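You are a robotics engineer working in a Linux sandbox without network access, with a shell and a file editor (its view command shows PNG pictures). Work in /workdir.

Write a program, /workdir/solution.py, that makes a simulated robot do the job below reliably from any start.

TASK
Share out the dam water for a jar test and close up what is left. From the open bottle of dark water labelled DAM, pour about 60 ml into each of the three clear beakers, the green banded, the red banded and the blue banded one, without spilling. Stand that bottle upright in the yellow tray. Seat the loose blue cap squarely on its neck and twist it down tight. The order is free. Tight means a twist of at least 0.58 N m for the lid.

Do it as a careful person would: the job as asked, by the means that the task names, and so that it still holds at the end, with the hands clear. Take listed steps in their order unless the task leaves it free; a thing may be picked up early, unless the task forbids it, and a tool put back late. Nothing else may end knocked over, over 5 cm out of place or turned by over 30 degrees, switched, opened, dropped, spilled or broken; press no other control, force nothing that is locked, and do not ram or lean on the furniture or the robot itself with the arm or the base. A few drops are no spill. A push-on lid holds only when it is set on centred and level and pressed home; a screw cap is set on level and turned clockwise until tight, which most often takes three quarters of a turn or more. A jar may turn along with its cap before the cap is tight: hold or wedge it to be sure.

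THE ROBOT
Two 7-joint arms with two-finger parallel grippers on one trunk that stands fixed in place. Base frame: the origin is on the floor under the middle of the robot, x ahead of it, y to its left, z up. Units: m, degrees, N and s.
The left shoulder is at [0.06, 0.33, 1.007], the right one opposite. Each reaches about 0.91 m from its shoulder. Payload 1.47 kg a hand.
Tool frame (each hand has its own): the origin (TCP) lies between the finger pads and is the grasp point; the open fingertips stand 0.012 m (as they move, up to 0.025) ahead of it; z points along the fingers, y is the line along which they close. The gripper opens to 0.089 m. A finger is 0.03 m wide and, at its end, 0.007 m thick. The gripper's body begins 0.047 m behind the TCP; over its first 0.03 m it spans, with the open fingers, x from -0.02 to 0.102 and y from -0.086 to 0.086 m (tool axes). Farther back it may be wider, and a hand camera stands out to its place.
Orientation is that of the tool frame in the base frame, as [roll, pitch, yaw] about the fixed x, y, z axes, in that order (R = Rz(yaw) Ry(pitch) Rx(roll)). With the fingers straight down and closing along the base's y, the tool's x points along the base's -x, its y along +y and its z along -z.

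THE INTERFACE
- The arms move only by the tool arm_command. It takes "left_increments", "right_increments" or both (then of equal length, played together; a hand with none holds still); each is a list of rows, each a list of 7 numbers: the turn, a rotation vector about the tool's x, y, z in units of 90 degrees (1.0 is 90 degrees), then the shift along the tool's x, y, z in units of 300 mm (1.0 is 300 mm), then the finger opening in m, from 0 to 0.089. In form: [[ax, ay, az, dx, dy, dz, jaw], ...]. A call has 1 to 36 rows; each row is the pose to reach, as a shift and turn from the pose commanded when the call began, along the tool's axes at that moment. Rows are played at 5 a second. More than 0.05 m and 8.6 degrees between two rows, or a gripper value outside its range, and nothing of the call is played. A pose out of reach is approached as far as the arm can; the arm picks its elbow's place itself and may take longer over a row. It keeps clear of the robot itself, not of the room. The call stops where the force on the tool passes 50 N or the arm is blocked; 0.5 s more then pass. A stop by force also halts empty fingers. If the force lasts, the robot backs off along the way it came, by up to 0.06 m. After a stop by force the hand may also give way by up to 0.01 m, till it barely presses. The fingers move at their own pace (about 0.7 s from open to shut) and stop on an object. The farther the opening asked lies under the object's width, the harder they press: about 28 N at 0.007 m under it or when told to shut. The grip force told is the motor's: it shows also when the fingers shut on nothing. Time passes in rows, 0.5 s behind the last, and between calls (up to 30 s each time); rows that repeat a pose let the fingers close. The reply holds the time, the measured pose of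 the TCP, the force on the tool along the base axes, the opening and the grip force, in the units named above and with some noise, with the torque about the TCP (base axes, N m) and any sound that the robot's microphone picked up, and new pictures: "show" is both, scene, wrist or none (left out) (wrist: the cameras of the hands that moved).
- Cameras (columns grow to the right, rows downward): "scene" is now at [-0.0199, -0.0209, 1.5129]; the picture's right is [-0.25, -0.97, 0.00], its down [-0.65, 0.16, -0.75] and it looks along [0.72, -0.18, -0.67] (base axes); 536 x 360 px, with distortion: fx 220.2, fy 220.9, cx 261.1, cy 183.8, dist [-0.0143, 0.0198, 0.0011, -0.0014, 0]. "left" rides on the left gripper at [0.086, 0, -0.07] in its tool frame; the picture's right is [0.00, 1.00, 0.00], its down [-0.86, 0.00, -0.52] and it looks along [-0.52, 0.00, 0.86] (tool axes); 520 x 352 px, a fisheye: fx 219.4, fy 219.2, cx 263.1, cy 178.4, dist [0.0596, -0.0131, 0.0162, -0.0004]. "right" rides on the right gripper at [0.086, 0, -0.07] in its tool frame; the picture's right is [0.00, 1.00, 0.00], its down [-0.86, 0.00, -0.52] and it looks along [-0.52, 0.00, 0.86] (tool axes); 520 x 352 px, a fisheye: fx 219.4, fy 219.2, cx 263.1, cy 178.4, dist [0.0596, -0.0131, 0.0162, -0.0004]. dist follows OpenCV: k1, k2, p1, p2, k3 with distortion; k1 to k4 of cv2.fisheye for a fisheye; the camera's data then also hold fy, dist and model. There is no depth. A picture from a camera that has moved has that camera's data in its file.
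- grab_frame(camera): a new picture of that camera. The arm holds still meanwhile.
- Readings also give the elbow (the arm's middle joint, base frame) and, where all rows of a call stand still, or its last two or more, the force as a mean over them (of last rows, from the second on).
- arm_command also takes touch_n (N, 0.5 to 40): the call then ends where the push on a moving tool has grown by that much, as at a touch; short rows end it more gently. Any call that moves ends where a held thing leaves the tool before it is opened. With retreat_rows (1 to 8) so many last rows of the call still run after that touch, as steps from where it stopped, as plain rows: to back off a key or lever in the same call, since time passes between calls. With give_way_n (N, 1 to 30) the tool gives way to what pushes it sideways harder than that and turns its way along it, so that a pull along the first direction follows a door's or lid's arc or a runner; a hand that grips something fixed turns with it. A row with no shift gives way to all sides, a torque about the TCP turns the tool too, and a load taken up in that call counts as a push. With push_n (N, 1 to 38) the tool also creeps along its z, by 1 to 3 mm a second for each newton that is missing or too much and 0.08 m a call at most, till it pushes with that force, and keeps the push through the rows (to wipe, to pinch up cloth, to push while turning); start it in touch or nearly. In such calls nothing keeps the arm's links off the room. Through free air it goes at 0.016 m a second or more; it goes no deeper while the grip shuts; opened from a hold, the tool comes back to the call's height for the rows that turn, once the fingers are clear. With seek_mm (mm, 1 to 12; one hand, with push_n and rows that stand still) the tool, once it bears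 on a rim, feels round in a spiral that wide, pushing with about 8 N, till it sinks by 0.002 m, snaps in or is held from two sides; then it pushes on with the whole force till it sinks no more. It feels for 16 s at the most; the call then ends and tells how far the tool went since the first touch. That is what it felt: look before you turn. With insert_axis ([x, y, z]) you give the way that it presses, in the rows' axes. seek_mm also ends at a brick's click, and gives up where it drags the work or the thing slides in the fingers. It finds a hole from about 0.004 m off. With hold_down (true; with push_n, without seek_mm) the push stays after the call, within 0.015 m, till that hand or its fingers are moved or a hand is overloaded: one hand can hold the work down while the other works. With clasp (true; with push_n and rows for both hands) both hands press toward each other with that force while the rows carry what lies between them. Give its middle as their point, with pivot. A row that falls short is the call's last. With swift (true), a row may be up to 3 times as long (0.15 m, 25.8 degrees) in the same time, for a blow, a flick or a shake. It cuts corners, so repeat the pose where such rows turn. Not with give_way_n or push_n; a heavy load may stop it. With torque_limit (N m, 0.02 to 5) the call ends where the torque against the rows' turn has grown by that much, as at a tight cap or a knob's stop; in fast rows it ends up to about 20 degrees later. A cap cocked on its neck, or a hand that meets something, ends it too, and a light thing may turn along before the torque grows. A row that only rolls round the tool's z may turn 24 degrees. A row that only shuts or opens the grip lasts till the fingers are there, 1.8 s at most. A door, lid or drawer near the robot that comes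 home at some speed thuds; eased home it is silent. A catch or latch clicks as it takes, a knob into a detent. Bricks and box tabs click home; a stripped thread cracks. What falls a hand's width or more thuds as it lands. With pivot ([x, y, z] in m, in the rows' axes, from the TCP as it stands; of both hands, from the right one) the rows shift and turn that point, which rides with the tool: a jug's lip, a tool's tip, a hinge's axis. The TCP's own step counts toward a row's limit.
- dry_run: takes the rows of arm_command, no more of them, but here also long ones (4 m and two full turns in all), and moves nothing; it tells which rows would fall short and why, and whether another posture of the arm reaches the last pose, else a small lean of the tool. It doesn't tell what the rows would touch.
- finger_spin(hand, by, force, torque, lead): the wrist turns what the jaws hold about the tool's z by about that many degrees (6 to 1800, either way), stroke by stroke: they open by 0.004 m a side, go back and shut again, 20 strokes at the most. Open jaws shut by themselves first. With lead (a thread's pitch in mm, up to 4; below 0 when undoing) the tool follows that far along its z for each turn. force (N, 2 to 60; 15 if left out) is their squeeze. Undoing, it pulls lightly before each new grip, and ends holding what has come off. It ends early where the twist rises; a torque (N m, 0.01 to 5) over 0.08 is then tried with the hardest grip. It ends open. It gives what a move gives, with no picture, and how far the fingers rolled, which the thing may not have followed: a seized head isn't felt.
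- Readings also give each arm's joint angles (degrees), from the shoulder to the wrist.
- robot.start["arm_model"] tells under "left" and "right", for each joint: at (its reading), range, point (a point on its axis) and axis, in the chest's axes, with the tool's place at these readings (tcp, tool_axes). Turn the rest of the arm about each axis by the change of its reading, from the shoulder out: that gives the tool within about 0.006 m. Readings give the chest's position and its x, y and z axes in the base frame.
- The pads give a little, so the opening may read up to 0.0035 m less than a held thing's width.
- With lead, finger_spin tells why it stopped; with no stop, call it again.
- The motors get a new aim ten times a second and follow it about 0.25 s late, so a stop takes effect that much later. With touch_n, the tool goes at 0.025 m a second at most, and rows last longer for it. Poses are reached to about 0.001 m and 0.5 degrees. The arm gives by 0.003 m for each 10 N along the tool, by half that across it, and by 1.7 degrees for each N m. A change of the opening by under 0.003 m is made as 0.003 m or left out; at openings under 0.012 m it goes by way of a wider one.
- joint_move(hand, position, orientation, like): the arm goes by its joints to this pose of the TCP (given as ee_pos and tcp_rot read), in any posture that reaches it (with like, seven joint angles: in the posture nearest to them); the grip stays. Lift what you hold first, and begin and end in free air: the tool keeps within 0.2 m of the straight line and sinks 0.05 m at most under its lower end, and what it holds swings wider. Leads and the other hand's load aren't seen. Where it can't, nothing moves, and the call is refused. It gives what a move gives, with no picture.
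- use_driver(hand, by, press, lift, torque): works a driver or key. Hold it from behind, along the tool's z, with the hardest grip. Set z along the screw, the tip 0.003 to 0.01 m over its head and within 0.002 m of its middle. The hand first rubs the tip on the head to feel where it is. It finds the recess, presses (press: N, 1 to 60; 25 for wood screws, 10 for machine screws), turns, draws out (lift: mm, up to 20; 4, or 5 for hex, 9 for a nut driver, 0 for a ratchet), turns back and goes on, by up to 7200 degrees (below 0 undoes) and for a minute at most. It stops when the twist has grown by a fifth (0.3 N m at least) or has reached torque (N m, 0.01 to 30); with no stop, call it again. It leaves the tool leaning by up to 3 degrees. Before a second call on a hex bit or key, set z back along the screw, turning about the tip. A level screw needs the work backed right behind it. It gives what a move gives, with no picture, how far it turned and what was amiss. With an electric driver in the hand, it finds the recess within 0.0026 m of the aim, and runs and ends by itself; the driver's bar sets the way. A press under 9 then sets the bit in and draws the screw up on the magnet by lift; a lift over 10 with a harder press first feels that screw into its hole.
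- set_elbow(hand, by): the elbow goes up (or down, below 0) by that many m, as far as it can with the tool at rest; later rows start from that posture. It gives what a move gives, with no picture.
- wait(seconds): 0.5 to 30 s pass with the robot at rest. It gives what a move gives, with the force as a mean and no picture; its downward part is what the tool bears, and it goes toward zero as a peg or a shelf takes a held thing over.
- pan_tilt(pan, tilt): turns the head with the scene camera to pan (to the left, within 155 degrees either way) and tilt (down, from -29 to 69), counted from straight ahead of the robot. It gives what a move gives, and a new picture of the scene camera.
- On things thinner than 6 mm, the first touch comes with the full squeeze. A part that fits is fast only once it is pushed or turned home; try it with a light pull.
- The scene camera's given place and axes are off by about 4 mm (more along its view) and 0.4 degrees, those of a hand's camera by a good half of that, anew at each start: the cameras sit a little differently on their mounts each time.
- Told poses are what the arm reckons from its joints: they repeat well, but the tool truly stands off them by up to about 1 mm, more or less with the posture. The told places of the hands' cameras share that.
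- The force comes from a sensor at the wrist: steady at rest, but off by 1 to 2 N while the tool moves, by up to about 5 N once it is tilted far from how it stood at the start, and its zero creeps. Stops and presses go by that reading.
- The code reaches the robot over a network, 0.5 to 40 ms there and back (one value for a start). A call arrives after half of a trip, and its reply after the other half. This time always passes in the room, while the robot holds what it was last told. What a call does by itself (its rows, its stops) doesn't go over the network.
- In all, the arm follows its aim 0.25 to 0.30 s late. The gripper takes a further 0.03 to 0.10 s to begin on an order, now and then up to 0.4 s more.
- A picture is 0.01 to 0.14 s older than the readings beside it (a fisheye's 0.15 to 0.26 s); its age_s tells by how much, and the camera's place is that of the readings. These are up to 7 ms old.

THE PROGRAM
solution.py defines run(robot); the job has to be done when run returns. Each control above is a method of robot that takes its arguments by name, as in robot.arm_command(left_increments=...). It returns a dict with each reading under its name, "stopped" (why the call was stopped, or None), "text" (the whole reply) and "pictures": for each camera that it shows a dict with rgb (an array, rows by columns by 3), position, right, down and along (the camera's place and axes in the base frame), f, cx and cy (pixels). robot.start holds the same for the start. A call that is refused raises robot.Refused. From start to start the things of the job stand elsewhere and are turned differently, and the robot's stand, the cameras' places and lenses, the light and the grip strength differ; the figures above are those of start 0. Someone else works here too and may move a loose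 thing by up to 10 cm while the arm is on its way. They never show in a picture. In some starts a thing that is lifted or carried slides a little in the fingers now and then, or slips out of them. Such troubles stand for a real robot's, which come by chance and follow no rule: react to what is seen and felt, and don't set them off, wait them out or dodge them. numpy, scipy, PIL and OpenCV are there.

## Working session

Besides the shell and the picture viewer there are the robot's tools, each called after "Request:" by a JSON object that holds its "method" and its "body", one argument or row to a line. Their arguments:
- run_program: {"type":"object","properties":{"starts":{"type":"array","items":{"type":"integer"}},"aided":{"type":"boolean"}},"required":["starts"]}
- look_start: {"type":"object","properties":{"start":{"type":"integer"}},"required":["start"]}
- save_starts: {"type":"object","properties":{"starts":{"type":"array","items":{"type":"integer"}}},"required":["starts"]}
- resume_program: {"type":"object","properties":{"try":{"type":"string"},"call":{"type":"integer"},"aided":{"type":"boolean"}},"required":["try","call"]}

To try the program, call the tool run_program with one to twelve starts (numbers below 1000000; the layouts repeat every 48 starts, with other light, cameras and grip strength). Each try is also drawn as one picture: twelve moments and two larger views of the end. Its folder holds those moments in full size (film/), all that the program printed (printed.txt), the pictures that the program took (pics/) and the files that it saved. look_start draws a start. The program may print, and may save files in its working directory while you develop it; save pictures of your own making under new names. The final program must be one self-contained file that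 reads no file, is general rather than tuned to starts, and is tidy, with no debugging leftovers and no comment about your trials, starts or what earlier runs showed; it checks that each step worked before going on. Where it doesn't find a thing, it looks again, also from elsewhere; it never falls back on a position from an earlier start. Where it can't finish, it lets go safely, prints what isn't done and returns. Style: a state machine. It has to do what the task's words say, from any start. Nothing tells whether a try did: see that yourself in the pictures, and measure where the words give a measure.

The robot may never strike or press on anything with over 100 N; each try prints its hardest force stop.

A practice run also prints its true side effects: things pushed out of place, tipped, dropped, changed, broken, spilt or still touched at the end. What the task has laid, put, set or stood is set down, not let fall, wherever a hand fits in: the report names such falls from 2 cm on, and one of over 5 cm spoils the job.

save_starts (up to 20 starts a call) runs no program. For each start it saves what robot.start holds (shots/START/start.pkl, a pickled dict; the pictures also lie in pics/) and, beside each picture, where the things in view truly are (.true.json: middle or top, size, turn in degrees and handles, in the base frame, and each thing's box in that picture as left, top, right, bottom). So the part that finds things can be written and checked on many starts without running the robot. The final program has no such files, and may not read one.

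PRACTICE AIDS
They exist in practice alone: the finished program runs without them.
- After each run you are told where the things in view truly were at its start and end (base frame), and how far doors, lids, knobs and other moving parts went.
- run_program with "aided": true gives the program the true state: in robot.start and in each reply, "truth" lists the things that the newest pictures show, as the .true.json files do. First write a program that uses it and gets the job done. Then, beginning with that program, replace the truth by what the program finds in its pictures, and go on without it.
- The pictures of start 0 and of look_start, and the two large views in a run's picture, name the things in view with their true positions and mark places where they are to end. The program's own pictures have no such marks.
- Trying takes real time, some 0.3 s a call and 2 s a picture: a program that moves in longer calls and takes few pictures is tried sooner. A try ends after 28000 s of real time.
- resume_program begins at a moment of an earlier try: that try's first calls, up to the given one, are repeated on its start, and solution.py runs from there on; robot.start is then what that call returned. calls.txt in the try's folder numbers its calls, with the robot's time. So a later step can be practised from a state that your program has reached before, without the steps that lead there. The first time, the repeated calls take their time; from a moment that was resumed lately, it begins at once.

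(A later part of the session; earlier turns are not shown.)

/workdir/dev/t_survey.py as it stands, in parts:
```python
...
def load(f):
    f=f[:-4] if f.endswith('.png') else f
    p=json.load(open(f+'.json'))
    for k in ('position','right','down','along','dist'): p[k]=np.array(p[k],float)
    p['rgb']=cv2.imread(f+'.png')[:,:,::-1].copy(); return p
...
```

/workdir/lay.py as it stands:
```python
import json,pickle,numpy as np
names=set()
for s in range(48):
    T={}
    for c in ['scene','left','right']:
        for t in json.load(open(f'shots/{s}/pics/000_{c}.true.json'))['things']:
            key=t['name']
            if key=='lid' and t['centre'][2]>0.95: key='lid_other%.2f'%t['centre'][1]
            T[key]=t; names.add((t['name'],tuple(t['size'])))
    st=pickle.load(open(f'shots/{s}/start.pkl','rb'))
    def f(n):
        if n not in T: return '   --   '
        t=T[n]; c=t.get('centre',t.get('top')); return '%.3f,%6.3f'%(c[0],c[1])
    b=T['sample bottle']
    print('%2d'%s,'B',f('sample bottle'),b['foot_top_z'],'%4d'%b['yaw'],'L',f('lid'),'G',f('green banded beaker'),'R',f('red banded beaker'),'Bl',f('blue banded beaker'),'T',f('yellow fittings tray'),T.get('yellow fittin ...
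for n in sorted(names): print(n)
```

```bash
cd /workdir; python3 lay.py 2>/dev/null | head -60; cat dev/t_survey.py; cat dev/e3.py; cat dev/e4.py; cat dev/e5.py; cat dev/iktest.py
```

```text
 0 B 0.628,-0.172 [0.88, 1.013]   33 L 0.630,-0.088 G 0.624,-0.388 R 0.732,-0.562 Bl 0.730,-0.247 T 0.690, 0.178 -101.0 | [0.32 0.05 1.18] [ 0.28 -0.28  1.2 ] [-14.3, 41.8]
 1 B 0.663,-0.169 [0.88, 1.013]   88 L 0.630,-0.059 G 0.756,-0.246 R 0.775,-0.414 Bl 0.659,-0.460 T 0.695, 0.281 -98.0 | [0.53 0.04 1.18] [ 0.38 -0.33  1.21] [-6.6, 29.0]
 2 B 0.760, 0.255 [0.88, 1.013]    2 L    --    G 0.757,-0.057 R 0.592,-0.216 Bl 0.711,-0.185 T 0.727, 0.557 83.0 | [0.31 0.23 1.22] [ 0.37 -0.12  1.21] [0.2, 30.1]
 3 B 0.837, 0.069 [0.88, 1.013]   40 L    --    G 0.800,-0.107 R 0.689,-0.470 Bl 0.801,-0.303 T 0.740, 0.401 -109.0 | [0.3  0.11 1.26] [ 0.35 -0.18  1.23] [-6.0, 47.4]
 4 B 0.758,-0.115 [0.88, 1.013] -175 L    --    G 0.751,-0.215 R 0.774,-0.378 Bl 0.648,-0.404 T 0.695, 0.318 -55.0 | [0.31 0.08 1.27] [ 0.32 -0.23  1.21] [-2.7, 33.5]
 5 B 0.698, 0.397 [0.88, 1.013]   48 L    --    G 0.693,-0.032 R 0.725,-0.182 Bl 0.612, 0.123 T 0.675, 0.624 -97.0 | [0.28 0.27 1.24] [ 0.32 -0.03  1.18] [10.1, 51.6]
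 6 B 0.827, 0.062 [0.88, 1.013]  -41 L    --    G 0.837,-0.169 R 0.763,-0.293 Bl 0.720, 0.005 T 0.709, 0.270 0.0 | [0.36 0.17 1.26] [ 0.3  -0.11  1.28] [8.8, 42.1]
 7 B 0.761,-0.002 [0.88, 1.013] -160 L    --    G 0.843,-0.126 R 0.759,-0.346 Bl 0.710,-0.204 T 0.739, 0.249 -2.0 | [0.37 0.13 1.22] [ 0.34 -0.19  1.23] [4.3, 31.9]
 8 B 0.747, 0.117 [0.88, 1.013]   14 L    --    G 0.750,-0.101 R 0.624,-0.328 Bl 0.629,-0.057 T 0.693, 0.380 81.0 | [0.35 0.17 1.25] [ 0.29 -0.13  1.31] [-2.7, 41.1]
 9 B 0.793,-0.161 [0.88, 1.013]  112 L 0.680,-0.105 G 0.669,-0.322 R 0.717,-0.511 Bl 0.816,-0.363 T 0.743, 0.123 137.0 | [0.53 0.04 1.18] [ 0.3  -0.25  1.2 ] [-14.1, 43.6]
10 B 0.801,-0.105 [0.88, 1.013] -104 L    --    G 0.842,-0.350 R 0.796,-0.465 Bl 0.662,-0.304 T 0.740, 0.288 137.0 | [0.32 0.04 1.18] [ 0.26 -0.19  1.31] [-2.3, 36.0]
11 B 0.784, 0.282 [0.88, 1.013] -147 L    --    G 0.594,-0.029 R 0.758,-0.348 Bl 0.731,-0.093 T 0.715, 0.497 -172.0 | [0.34 0.2  1.27] [ 0.38 -0.07  1.22] [-3.4, 37.6]
12 B 0.720, 0.034 [0.88, 1.013] -140 L 0.630,-0.023 G 0.698,-0.195 R 0.581,-0.447 Bl 0.588,-0.160 T 0.648, 0.236 -93.0 | [0.36 0.15 1.23] [ 0.35 -0.17  1.21] [-11.8, 45.0]
13 B 0.779, 0.275 [0.88, 1.013]  -39 L    --    G 0.589,-0.006 R 0.726,-0.113 Bl 0.620, 0.148 T 0.729, 0.494 -90.0 | [0.31 0.23 1.27] [ 0.38 -0.09  1.18] [7.4, 34.8]
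14 B 0.711, 0.181 [0.88, 1.013]  108 L 0.630, 0.230 G 0.717, 0.088 R 0.720,-0.045 Bl 0.611,-0.001 T 0.672, 0.420 -109.0 | [0.31 0.24 1.21] [ 0.31 -0.09  1.25] [5.8, 41.8]
15 B 0.761, 0.007 [0.88, 1.013]  173 L    --    G 0.749,-0.125 R 0.828,-0.276 Bl 0.664,-0.353 T 0.700, 0.219 -109.0 | [0.31 0.09 1.29] [ 0.34 -0.19  1.24] [-5.4, 47.3]
16 B 0.644, 0.095 [0.88, 1.013]  -71 L    --    G 0.767, 0.148 R 0.595,-0.202 Bl 0.661,-0.080 T 0.644, 0.570 80.0 | [0.28 0.15 1.29] [ 0.32 -0.04  1.23] [7.6, 30.8]
17 B 0.790, 0.139 [0.88, 1.013]   45 L 0.630, 0.201 G 0.764,-0.007 R 0.754,-0.247 Bl 0.719,-0.148 T 0.665, 0.556 7.0 | [0.35 0.18 1.22] [ 0.31 -0.07  1.27] [12.4, 37.1]
18 B 0.725, 0.144 [0.88, 1.013]   99 L    --    G 0.767,-0.158 R 0.706,-0.272 Bl 0.704,-0.059 T 0.723, 0.426 -32.0 | [0.33 0.21 1.23] [ 0.37 -0.12  1.22] [5.5, 46.9]
19 B 0.742,-0.051 [0.88, 1.013]  116 L    --    G 0.617,-0.159 R 0.729,-0.476 Bl 0.597,-0.275 T 0.664, 0.133 9.0 | [0.32 0.05 1.26] [ 0.32 -0.22  1.27] [-8.5, 48.0]
20 B 0.728,-0.180 [0.88, 1.013]  -74 L    --    G 0.820,-0.211 R 0.678,-0.439 Bl 0.744,-0.323 T 0.763, 0.113 6.0 | [0.31 0.07 1.24] [ 0.33 -0.22  1.2 ] [-16.5, 35.2]
21 B 0.700, 0.043 [0.88, 1.013]  -58 L    --    G 0.796, 0.002 R 0.753,-0.192 Bl 0.702,-0.094 T 0.743, 0.502 -150.0 | [0.36 0.15 1.23] [ 0.3  -0.1   1.25] [18.4, 34.1]
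22 B 0.710, 0.117 [0.88, 1.013]    8 L    --    G 0.735,-0.031 R 0.688,-0.288 Bl 0.578,-0.030 T 0.721, 0.317 -92.0 | [0.3  0.12 1.28] [ 0.31 -0.09  1.27] [11.5, 48.0]
23 B 0.748, 0.118 [0.88, 1.013] -142 L 0.630, 0.077 G 0.609,-0.251 R 0.776,-0.292 Bl 0.620,-0.062 T 0.688, 0.396 20.0 | [0.3  0.12 1.28] [ 0.37 -0.12  1.18] [4.5, 46.4]
24 B 0.776, 0.169 [0.88, 1.013]  175 L    --    G 0.765, 0.054 R 0.785,-0.292 Bl 0.702,-0.106 T 0.709, 0.342 -1.0 | [0.34 0.2  1.28] [ 0.3  -0.11  1.3 ] [3.3, 29.5]
25 B 0.736, 0.295 [0.88, 1.013]  -91 L    --    G 0.607, 0.035 R 0.753,-0.107 Bl 0.602, 0.178 T 0.690, 0.584 -102.0 | [0.25 0.2  1.3 ] [0.32 0.   1.22] [7.3, 48.3]
26 B 0.709,-0.041 [0.88, 1.013]  143 L    --    G 0.793,-0.194 R 0.767,-0.461 Bl 0.653,-0.207 T 0.690, 0.181 87.0 | [0.31 0.08 1.28] [ 0.26 -0.18  1.29] [-8.4, 44.5]
27 B 0.713,-0.144 [0.88, 1.013]  -15 L 0.630,-0.085 G 0.605,-0.205 R 0.704,-0.470 Bl 0.590,-0.510 T 0.706, 0.214 107.0 | [0.53 0.03 1.18] [ 0.29 -0.26  1.2 ] [-3.2, 31.4]
28 B 0.689,-0.149 [0.88, 1.013]  144 L    --    G 0.793,-0.186 R 0.708,-0.442 Bl 0.777,-0.310 T 0.735, 0.176 132.0 | [0.31 0.08 1.26] [ 0.25 -0.2   1.3 ] [2.3, 41.9]
29 B 0.768, 0.240 [0.88, 1.013]  132 L    --    G 0.654, 0.036 R 0.680,-0.261 Bl 0.625,-0.129 T 0.642, 0.521 -90.0 | [0.25 0.2  1.29] [ 0.39 -0.07  1.18] [-4.5, 50.6]
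30 B 0.648,-0.171 [0.88, 1.013]   72 L 0.630,-0.071 G 0.766,-0.183 R 0.781,-0.331 Bl 0.630,-0.413 T 0.666, 0.219 130.0 | [0.39 0.07 1.18] [ 0.33 -0.21  1.22] [2.5, 45.5]
31 B 0.591, 0.375 [0.88, 1.013] -135 L    --    G 0.785, 0.047 R 0.667,-0.300 Bl 0.659, 0.063 T 0.696, 0.603 -162.0 | [0.2  0.59 1.24] [ 0.32 -0.01  1.23] [4.7, 47.5]
32 B 0.769, 0.240 [0.88, 1.013]    1 L    --    G 0.728, 0.066 R 0.671,-0.079 Bl 0.595, 0.102 T 0.682, 0.460 161.0 | [0.29 0.26 1.21] [ 0.39 -0.07  1.18] [17.1, 32.1]
33 B 0.831, 0.179 [0.88, 1.013]  138 L    --    G 0.829, 0.045 R 0.808,-0.275 Bl 0.731,-0.169 T 0.762, 0.472 103.0 | [0.34 0.19 1.24] [ 0.38 -0.08  1.18] [-2.9, 31.0]
34 B 0.785,-0.002 [0.88, 1.013] -155 L    --    G 0.802,-0.247 R 0.698,-0.504 Bl 0.828,-0.365 T 0.704, 0.232 -89.0 | [0.39 0.55 1.2 ] [ 0.35 -0.18  1.22] [-10.0, 28.4]
35 B 0.746,-0.176 [0.88, 1.013] -106 L    --    G 0.753,-0.411 R 0.625,-0.412 Bl 0.599,-0.259 T 0.664, 0.258 169.0 | [0.31 0.06 1.25] [ 0.3  -0.25  1.22] [1.6, 47.7]
36 B 0.681, 0.102 [0.88, 1.013]  -40 L    --    G 0.671,-0.184 R 0.679,-0.480 Bl 0.645,-0.298 T 0.721, 0.317 -72.0 | [0.37 0.58 1.21] [ 0.3  -0.12  1.27] [-7.4, 44.7]
37 B 0.766, 0.278 [0.88, 1.013] -127 L    --    G 0.787, 0.053 R 0.706,-0.158 Bl 0.615,-0.048 T 0.694, 0.547 -127.0 | [0.3  0.25 1.24] [ 0.32 -0.03  1.18] [7.3, 33.6]
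38 B 0.649, 0.025 [0.88, 1.013]  -84 L 0.630, 0.246 G 0.785,-0.040 R 0.742,-0.233 Bl 0.613, 0.136 T 0.648, 0.573 93.0 | [0.34 0.19 1.2 ] [ 0.38 -0.11  1.22] [1.8, 32.2]
39 B 0.788,-0.040 [0.88, 1.013] -110 L 0.630,-0.024 G 0.584,-0.100 R 0.637,-0.492 Bl 0.590,-0.339 T 0.694, 0.243 51.0 | [0.37 0.12 1.22] [ 0.32 -0.23  1.23] [-0.1, 43.6]
40 B 0.716, 0.160 [0.88, 1.013]  -80 L    --    G 0.744,-0.018 R 0.795,-0.230 Bl 0.588,-0.034 T 0.692, 0.366 -160.0 | [0.32 0.23 1.25] [ 0.31 -0.08  1.25] [-1.5, 46.9]
41 B 0.769,-0.175 [0.88, 1.013]   14 L 0.630,-0.101 G 0.662,-0.339 R 0.666,-0.562 Bl 0.639,-0.220 T 0.634, 0.128 91.0 | [0.39 0.   1.18] [ 0.3  -0.26  1.21] [-15.9, 44.7]
42 B 0.780,-0.074 [0.88, 1.013]  104 L    --    G 0.637,-0.159 R 0.631,-0.277 Bl 0.733,-0.262 T 0.709, 0.312 -2.0 | [0.3  0.12 1.28] [ 0.35 -0.18  1.23] [13.3, 32.8]
43 B 0.745,-0.185 [0.88, 1.013]   35 L    --    G 0.613,-0.148 R 0.631,-0.587 Bl 0.591,-0.331 T 0.681, 0.310 91.0 | [0.31 0.07 1.24] [ 0.29 -0.27  1.23] [-4.3, 49.0]
44 B 0.782, 0.138 [0.88, 1.013]   -2 L    --    G 0.801,-0.236 R 0.686,-0.444 Bl 0.756,-0.015 T 0.751, 0.386 -124.0 | [0.36 0.15 1.21] [ 0.37 -0.13  1.25] [-13.7, 47.1]
45 B 0.662,-0.071 [0.88, 1.013]    5 L    --    G 0.761,-0.105 R 0.697,-0.488 Bl 0.611,-0.309 T 0.711, 0.341 105.0 | [0.32 0.06 1.25] [ 0.4  -0.28  1.24] [2.8, 28.5]
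46 B 0.801,-0.156 [0.88, 1.013]   30 L 0.680,-0.091 G 0.759,-0.435 R 0.637,-0.483 Bl 0.682,-0.311 T 0.721, 0.172 118.0 | [0.38 0.08 1.18] [ 0.33 -0.21  1.26] [-5.2, 46.6]
47 B 0.786, 0.189 [0.88, 1.013]  176 L    --    G 0.681, 0.076 R 0.712,-0.198 Bl 0.604,-0.167 T 0.692, 0.577 84.0 | [0.32 0.23 1.27] [ 0.31 -0.07  1.26] [1.4, 33.2]
('blue banded beaker', (0.072, 0.072, 0.09))
('fittings tray', (0.26, 0.2, 0.04))
('green banded beaker', (0.072, 0.072, 0.09))
('lid', (0.042, 0.042, 0.016))
('pH four buffer bottle', (0.06, 0.06, 0.133))
('red banded beaker', (0.072, 0.072, 0.09))
('sample bottle', (0.06, 0.06, 0.133))
('yellow fittings tray', (0.22, 0.16))
import json,glob,sys,time
from truth import truth
for f in ('p0_head.py','p1_vision.py'): exec(open('/workdir/dev/'+f).read())
def load(f):
    f=f[:-4] if f.endswith('.png') else f
    p=json.load(open(f+'.json'))
    for k in ('position','right','down','along','dist'): p[k]=np.array(p[k],float)
    p['rgb']=cv2.imread(f+'.png')[:,:,::-1].copy(); return p
if __name__=='__main__':
  for s in range(1,13):
    d=f'/workdir/runs/009_start{s}/pics/'; T=truth(s); t0=time.time()
    V=[View(load(sorted(glob.glob(d+f'*_{c}.png'))[-1])) for c in ('left','right')]
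    e=see_bench_edge(V); box=(e,e+0.33,-0.8,0.8); o=f'{s:2d} e={e:.3f}'
    for v in V:
        F=see_beakers(v,box)
        for k in ('bottle','cap','closed'):
            x=see_blue(v,box,k)
            if x: F[k]=x
        o+=' |'+''.join(' %s %.0f(%.1f)'%(k[:2],1000*apart(F[k].place,T.get(k,(0,0))),F[k].worth) for k in F)
    tr,sc=see_tray(V,box); print(o,'| tray %.0f %.0f %.2f'%(1000*apart(tr,T['tray']),(tr[2]-T['tray'][2]+90)%180-90,sc),'%.1fs'%(time.time()-t0))
def unit(deg): return np.array([math.cos(math.radians(deg)),math.sin(math.radians(deg)),0])
def run(robot):
    L,H=Hand(robot,'left'),Hand(robot,'right')
    B=np.array([0.628,-0.172,0.88]); G=np.array([0.624,-0.388,0.88])
    r=L.jm([0.45,0.45,1.15],tool_frame(0,30))
    yaw,al,hg=15,22,0.062
    R0=tool_frame(yaw,al); g=B+UP*hg
    r=H.jm(g-R0[:,2]*0.10+UP*0.08,R0,like=[0,-20,0,140,0,0,0]); print(J(r,'right'))
    r=H.go(g-R0[:,2]*0.10); print(J(r,'right'))
    r=H.go(g,step=0.015,show='wrist',hold=2); print(J(r,'right'))
    def W(s=3):
        r=robot.wait(seconds=s); return r['right_mean force'],r['right_moment']
    print('empty',W())
    r=H.go(jaw=0.045,hold=5,show='wrist'); print(r['text'])
    print('grip',W())
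    r=H.go(g+UP*0.015,step=0.005,hold=2); print('lifted',W(),W())
    u=unit(-60); ax=np.cross(UP,u)
    lip0=u*0.0175+UP*(0.133-hg)
    def pose(th):
        T=rot(ax,th); zl=1.005+max(0,(60-th))*0.0006
        lip=G-u*(0.015+max(0,55-th)*0.0012); lip[2]=zl
        return lip-T@lip0,T@R0
    r=H.go(H.p+UP*0.1,step=0.01)
    p,R=pose(0); r=H.go(p+UP*0.09,R,step=0.01); r=H.go(p,step=0.01,show='both',hold=2); print(J(r,'right'))
    pe,Re=cam_pose(np.array([0.66,-0.02,1.12]),G+UP*0.08,below=-12); r=L.jm(pe,Re)
    print('upright',W())
    r=H.play([pose(t) for t in range(2,46,2)]); print(J(r,'right'))
    ths=list(range(46,101,3)); last=44
    for t in ths:
        r=H.play([pose(x) for x in np.linspace(last,t,4)[1:]]); last=t
        a=[robot.wait(seconds=s)['right_mean force'][2] for s in (1,1,3)]
        print('fwd',t,r['t'],r['right_ft_force'][2],a,r['right_width'],[l for l in r['text'].split('\n') if 'ound' in l or 'hear' in l])
        if t in (61,70,82,94): robot.grab_frame(camera='right'); robot.grab_frame(camera='left')
    print(J(r,'right'))
    for t in ths[::-2]:
        r=H.play([pose(x) for x in np.linspace(last,t,4)[1:]]); last=t
        print('back',t,W(3))
    r=H.play([pose(t) for t in range(44,-1,-4)],show='both'); print('upright',W())
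    r=H.go(H.p+UP*0.1,step=0.01);  r=H.go(g+UP*0.1,step=0.01); r=H.go(g+UP*0.015,step=0.01); print('lifted',W(),W())
    r=H.go(g-UP*0.005,step=0.004,touch_n=3); print(r['text'])
    r=H.go(jaw=0.089,hold=4); print('empty',W())
    r=H.go(g-R0[:,2]*0.10)
    p,R=cam_pose(np.array([0.46,-0.36,1.02]),G+UP*0.02,below=-12); H.go(p,R,show='wrist',hold=2)
def brief(r,h='right'):
    return '\n'.join(l for l in r['text'].split('\n') if not l.startswith(('chest','head','left_' if h=='right' else 'right_')) and 'elbow' not in l)
def run(robot):
    L,H=Hand(robot,'left'),Hand(robot,'right')
    B=np.array([0.628,-0.172,0.88]); C=np.array([0.63,-0.088,0.88])
    r=L.jm([0.45,0.25,1.15],tool_frame(-20,10),like=[0,-20,0,140,0,0,0]); print(J(r,'left'))
    Rc=tool_frame(90,90)
    r=H.jm(C+UP*0.18,Rc,like=[20,20,0,70,0,90,0]); print(J(r,'right'))
    r=H.go(C+UP*0.06,jaw=0.062,show='wrist',hold=2)
    r=H.go(C+UP*0.015,step=0.005,touch_n=3); print(brief(r))
    r=H.go(H.p+UP*0.002)
    r=H.go(jaw=0.03,hold=5,show='wrist'); print(brief(r)); hc=H.p[2]-0.88
    r=H.go(C+UP*0.22,show='wrist',hold=2)
    Rh=tool_frame(-35,5); g=B+UP*0.048
    r=L.go(g-Rh[:,2]*0.12+UP*0.02,Rh); print(J(r,'left'))
    r=L.go(g,step=0.015); r=L.go(jaw=0.04,hold=5,show='wrist'); print(J(r,'left'),r['left_width'],r['left_ft_force'])
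    Rs=tool_frame(20,90)
    r=H.go(B+UP*(0.133+hc+0.03),Rs,show='wrist',hold=2); print(J(r,'right')); robot.grab_frame(camera='left')
    r=H.go(B+UP*(0.133+hc+0.004),step=0.01,show='wrist',hold=2); robot.grab_frame(camera='left')
    r=H.go(B+UP*(0.133+hc-0.02),step=0.002,touch_n=4,show='wrist'); print(brief(r),'cap bottom at',r['right_ee_pos'][2]-hc-0.88); robot.grab_frame(camera='left')
    r=H.go(hold=6,push_n=8); print(brief(r)); H.sync(r)
    for i in range(3):
        r=robot.finger_spin(hand='right',by=540,force=20,torque=0.75,lead=3); print(brief(r)); robot.grab_frame(camera='left')
        if 'no stop' not in r['text']: break
    H.sync(r); robot.grab_frame(camera='right')
    r=H.go(jaw=0.02,hold=5); print(brief(r))
    for i in range(6):
        r=H.go(R=H.R@rot([0,0,1],1),hold=3); print(r['right_moment'],r['left_moment'],r['right_tcp_rot'])
    H.go(jaw=0.07,hold=4); H.go(H.p+UP*0.05); robot.grab_frame(camera='left')
    L.go(jaw=0.089,hold=4); L.go(L.p-Rh[:,2]*0.1,show='wrist',hold=2)
def run(robot):
    L,H=Hand(robot,'left'),Hand(robot,'right')
    for h,y in ((H,-0.28),(L,0.28)):
        r=h.jm([0.47,y,1.18],tool_frame(0,35),like=[-10,-25,0,130,0,20,0]); print(r['t'],J(r,h.name),r[h.name+'_elbow'])
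    robot.grab_frame(camera='left'); robot.grab_frame(camera='right')
from kin import *
np.set_printoptions(precision=3,suppress=True,linewidth=150)
S=pickle.load(open('../shots/0/start.pkl','rb'))
K={h:Kin(S['arm_model'][h],np.array(S['chest position'])) for h in ('left','right')}
def step(k,q,p,R,W=np.ones(7),mid=0):
    for it in range(30):
        p0,R0,P,A=k.fk(q)
        e=np.r_[p-p0,0.3*Rotation.from_matrix(R@R0.T).as_rotvec()]
        if np.linalg.norm(e)<1e-5: break
        Jm=np.vstack([np.cross(A,p0-P).T,0.3*A.T])/W
        dq=Jm.T@np.linalg.solve(Jm@Jm.T+1e-5*np.eye(6),e)/W
        q=np.clip(q+dq*min(1,0.2/np.abs(dq).max()),k.rng[:,0],k.rng[:,1])
    return q
def follow(k,q,p,R,**kw):
    p0,R0,_,_=k.fk(q); rv=Rotation.from_matrix(R0.T@R).as_rotvec()
    for t in np.linspace(0,1,30)[1:]:
        q=step(k,q,p0+(p-p0)*t,R0@Rotation.from_rotvec(rv*t).as_matrix(),**kw)
    return q
seq=[[-15.6,-49.2,-4.2,153,39,23.1,-49.2],[67,16,-42,164,14,-70,10],[77,61,-41,157,41,-94,46],[153,19,-138,158,-12,-19,24],[117,-54,-138,163,-28,-95,-41],[96,27,-131,158,-67,-48,56],[124,72,-139,170,-42,-50,76],[148,56,-141,174,-11,-40,130]]
k=K['right']
for a,b in zip(seq,seq[1:]):
    p,R,P,_=k.fk(np.radians(b)); q=follow(k,np.radians(a),p,R)
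    print(np.array(b),np.degrees(q).round(),P[3],k.fk(q)[2][3],P[4])
k=K['left'];a=[-31.3,-49.1,7.2,151.1,56.9,31.3,-61.5];b=[-25.1,-21.9,58.0,139.5,151.2,35.8,-139.3]
p,R,P,_=k.fk(np.radians(b)); q=follow(k,np.radians(a),p,R);print(np.array(b),np.degrees(q).round(),P[3],k.fk(q)[2][3])
```

```bash
cd /workdir/dev; python3 kin.py; python3 -c "
import pickle
S=pickle.load(open('../shots/0/start.pkl','rb'))
print(S.keys()); print(S['arm_model']['left']); print({k:(v if k!='rgb' else v.shape) for k,v in S['pictures']['left'].items()})
"; ls ../runs
```

```text
left [-0.0409  0.3301  1.8893] [-1.      0.     -0.0002 -0.     -1.      0.     -0.0002  0.      1.    ]
[[ 0.0601  0.3301  1.0071  0.      0.     -1.    ]
 [ 0.0601  0.3301  1.0071 -0.      1.      0.    ]
 [ 0.06    0.3301  1.3001  0.0001 -0.     -1.    ]
 [ 0.1126  0.3301  1.3001 -0.0001  1.     -0.    ]
 [ 0.0351  0.3301  1.6426  0.0001  0.     -1.    ]
 [ 0.0351  0.3301  1.6426  0.      1.     -0.    ]
 [-0.0409  0.3302  1.7395  0.0002 -0.     -1.    ]]
right [-0.0407 -0.3301  1.8894] [-1.     -0.0001  0.0001  0.0001 -1.     -0.      0.0001 -0.      1.    ]
[[ 0.0601 -0.3299  1.0071  0.      0.      1.    ]
 [ 0.0601 -0.3299  1.0071  0.      1.      0.    ]
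 [ 0.0601 -0.3299  1.3001  0.0001 -0.      1.    ]
 [ 0.1126 -0.3299  1.3001 -0.0001  1.      0.0001]
 [ 0.0352 -0.3299  1.6426  0.     -0.0001  1.    ]
 [ 0.0352 -0.3299  1.6426 -0.0001  1.      0.0001]
 [-0.0407 -0.33    1.7396  0.0001 -0.      1.    ]]
left [-0.041   0.3302  1.8894] [-1.     -0.0001  0.      0.0001 -1.      0.0001  0.      0.0001  1.    ]
[[ 0.0599  0.3301  1.0071  0.      0.     -1.    ]
 [ 0.0599  0.3301  1.0071  0.      1.      0.    ]
 [ 0.0599  0.3301  1.3001  0.      0.     -1.    ]
 [ 0.1124  0.3301  1.3001 -0.0001  1.     -0.    ]
 [ 0.035   0.3301  1.6426  0.0001  0.     -1.    ]
 [ 0.035   0.3301  1.6426 -0.      1.     -0.    ]
 [-0.041   0.3301  1.7396 -0.     -0.0001 -1.    ]]
right [-0.0413 -0.3299  1.8894] [-1.     -0.0001 -0.0002  0.0001 -1.     -0.     -0.0002 -0.      1.    ]
[[ 0.0599 -0.3299  1.0071  0.      0.      1.    ]
 [ 0.0599 -0.3299  1.0071 -0.      1.      0.    ]
 [ 0.0599 -0.3299  1.3001 -0.0001  0.      1.    ]
 [ 0.1124 -0.3299  1.3001 -0.0001  1.     -0.    ]
 [ 0.0348 -0.3298  1.6426 -0.0002 -0.      1.    ]
 [ 0.0348 -0.3298  1.6426 -0.0002  1.      0.    ]
 [-0.0413 -0.3299  1.7396 -0.0002 -0.      1.    ]]
(array([0.5004, 0.    , 1.0508]), array([[ 0.1234, -0.7072,  0.6961],
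       [-0.1187, -0.707 , -0.6972],
       [ 0.9852,  0.0034, -0.1712]]), array([[ 0.0599,  0.3301,  1.0071],
       [ 0.0599,  0.3301,  1.0071],
       [-0.0391,  0.2837,  1.279 ],
       [ 0.0032,  0.2543,  1.2894],
       [ 0.3007,  0.1302,  1.15  ],
       [ 0.3007,  0.1302,  1.15  ],
       [ 0.3961,  0.1044,  1.0765]]))
dict_keys(['stopped', 'text', 't', 'left_ee_pos', 'left_tcp_rot', 'left_ft_force', 'left_moment', 'left_width', 'left_finger_force', 'left_joint angles', 'left_elbow', 'right_ee_pos', 'right_tcp_rot', 'right_ft_force', 'right_moment', 'right_width', 'right_finger_force', 'right_joint angles', 'right_elbow', 'chest position', 'chest axes', 'head pan, tilt', 'pictures', 'arm_model'])
{'at': [43.25, -14.29, 3.72, 96.38, 0.92, 97.93, -133.04], 'range': [[-175.0, 175.0], [-116.0, 118.0], [-175.0, 175.0], [-3.0, 181.0], [-175.0, 175.0], [-95.0, 178.0], [-175.0, 175.0]], 'point': [[0.06, 0.33, 0.0], [0.06, 0.33, 0.0], [0.0073, 0.3796, 0.2839], [0.042, 0.3423, 0.2969], [0.2653, 0.1012, 0.4206], [0.2653, 0.1012, 0.4206], [0.3171, 0.0457, 0.3236]], 'axis': [[0.0, 0.0, -1.0], [0.6852, 0.7284, 0.0], [0.1798, -0.1692, -0.969], [0.7295, 0.6838, 0.016], [-0.6758, 0.7242, -0.1372], [0.7311, 0.6823, 0.0], [0.0005, -0.0005, 1.0]], 'slides': [False, False, False, False, False, False, False], 'tcp': [0.317, 0.0458, 0.1738], 'tool_axes': [[-1.0, 0.0003, 0.0005], [0.0003, 1.0, 0.0005], [-0.0005, 0.0005, -1.0]]}
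{'position': array([0.2324, 0.0448, 1.2506]), 'right': array([-1.e-04,  1.e+00,  9.e-04]), 'down': array([ 8.563e-01, -4.000e-04,  5.166e-01]), 'along': array([ 0.5166,  0.0009, -0.8563]), 'f': 219.4, 'cx': 263.1, 'cy': 178.4, 'fy': 219.2, 'dist': array([ 0.0596, -0.0131,  0.0162, -0.0004]), 'model': 'fisheye', 'age_s': 0.168, 'rgb': (352, 520, 3)}
002_start1
005_start0
006_start0
007_start0
008_start0
009_start1
009_start10
009_start11
009_start12
009_start2
009_start3
009_start4
009_start5
009_start6
009_start7
009_start8
009_start9
010_start0
```

View /workdir/start0/pics/000_scene.png

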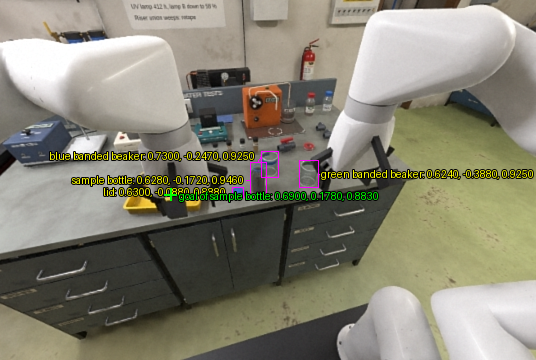

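```bash
cd /workdir; ls runs/007_start0/pics/*.png runs/008_start0/pics/*.png runs/009_start5/pics/*.png; cat mont.py; python3 mont.py /tmp/m.png 3 1 runs/009_start5/pics/*_left.png runs/009_start5/pics/*_right.png $(ls runs/007_start0/pics/*_right.png | sed -n 2,8p)
```

```text
runs/007_start0/pics/000_left.png
runs/007_start0/pics/000_right.png
runs/007_start0/pics/000_scene.png
runs/007_start0/pics/005_right.png
runs/007_start0/pics/008_right.png
runs/007_start0/pics/018_right.png
runs/007_start0/pics/018_scene.png
runs/007_start0/pics/054_right.png
runs/007_start0/pics/055_left.png
runs/007_start0/pics/071_right.png
runs/007_start0/pics/072_left.png
runs/007_start0/pics/093_right.png
runs/007_start0/pics/094_left.png
runs/007_start0/pics/114_right.png
runs/007_start0/pics/115_left.png
runs/007_start0/pics/149_right.png
runs/007_start0/pics/149_scene.png
runs/007_start0/pics/161_right.png
runs/008_start0/pics/000_left.png
runs/008_start0/pics/000_right.png
runs/008_start0/pics/000_scene.png
runs/008_start0/pics/004_right.png
runs/008_start0/pics/008_right.png
runs/008_start0/pics/009_right.png
runs/008_start0/pics/013_left.png
runs/008_start0/pics/014_right.png
runs/008_start0/pics/016_left.png
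runs/008_start0/pics/017_right.png
runs/008_start0/pics/018_left.png
runs/008_start0/pics/019_right.png
runs/008_start0/pics/020_left.png
runs/008_start0/pics/025_left.png
runs/008_start0/pics/026_right.png
runs/008_start0/pics/038_left.png
runs/008_start0/pics/040_left.png
runs/009_start5/pics/000_left.png
runs/009_start5/pics/000_right.png
runs/009_start5/pics/000_scene.png
runs/009_start5/pics/004_left.png
runs/009_start5/pics/005_right.png
import sys,cv2,numpy as np
def mont(files,out,cols=3,scale=1.0):
    ims=[cv2.imread(f) for f in files]
    ims=[cv2.resize(i,None,fx=scale,fy=scale,interpolation=cv2.INTER_CUBIC) for i in ims]
    h=max(i.shape[0] for i in ims); w=max(i.shape[1] for i in ims)
    rows=(len(ims)+cols-1)//cols
    M=np.zeros((rows*h,cols*w,3),np.uint8)
    for k,i in enumerate(ims):
        M[k//cols*h:k//cols*h+i.shape[0],k%cols*w:k%cols*w+i.shape[1]]=i
    cv2.imwrite(out,M)
if __name__=='__main__':
    mont(sys.argv[4:],sys.argv[1],int(sys.argv[2]),float(sys.argv[3]))
```

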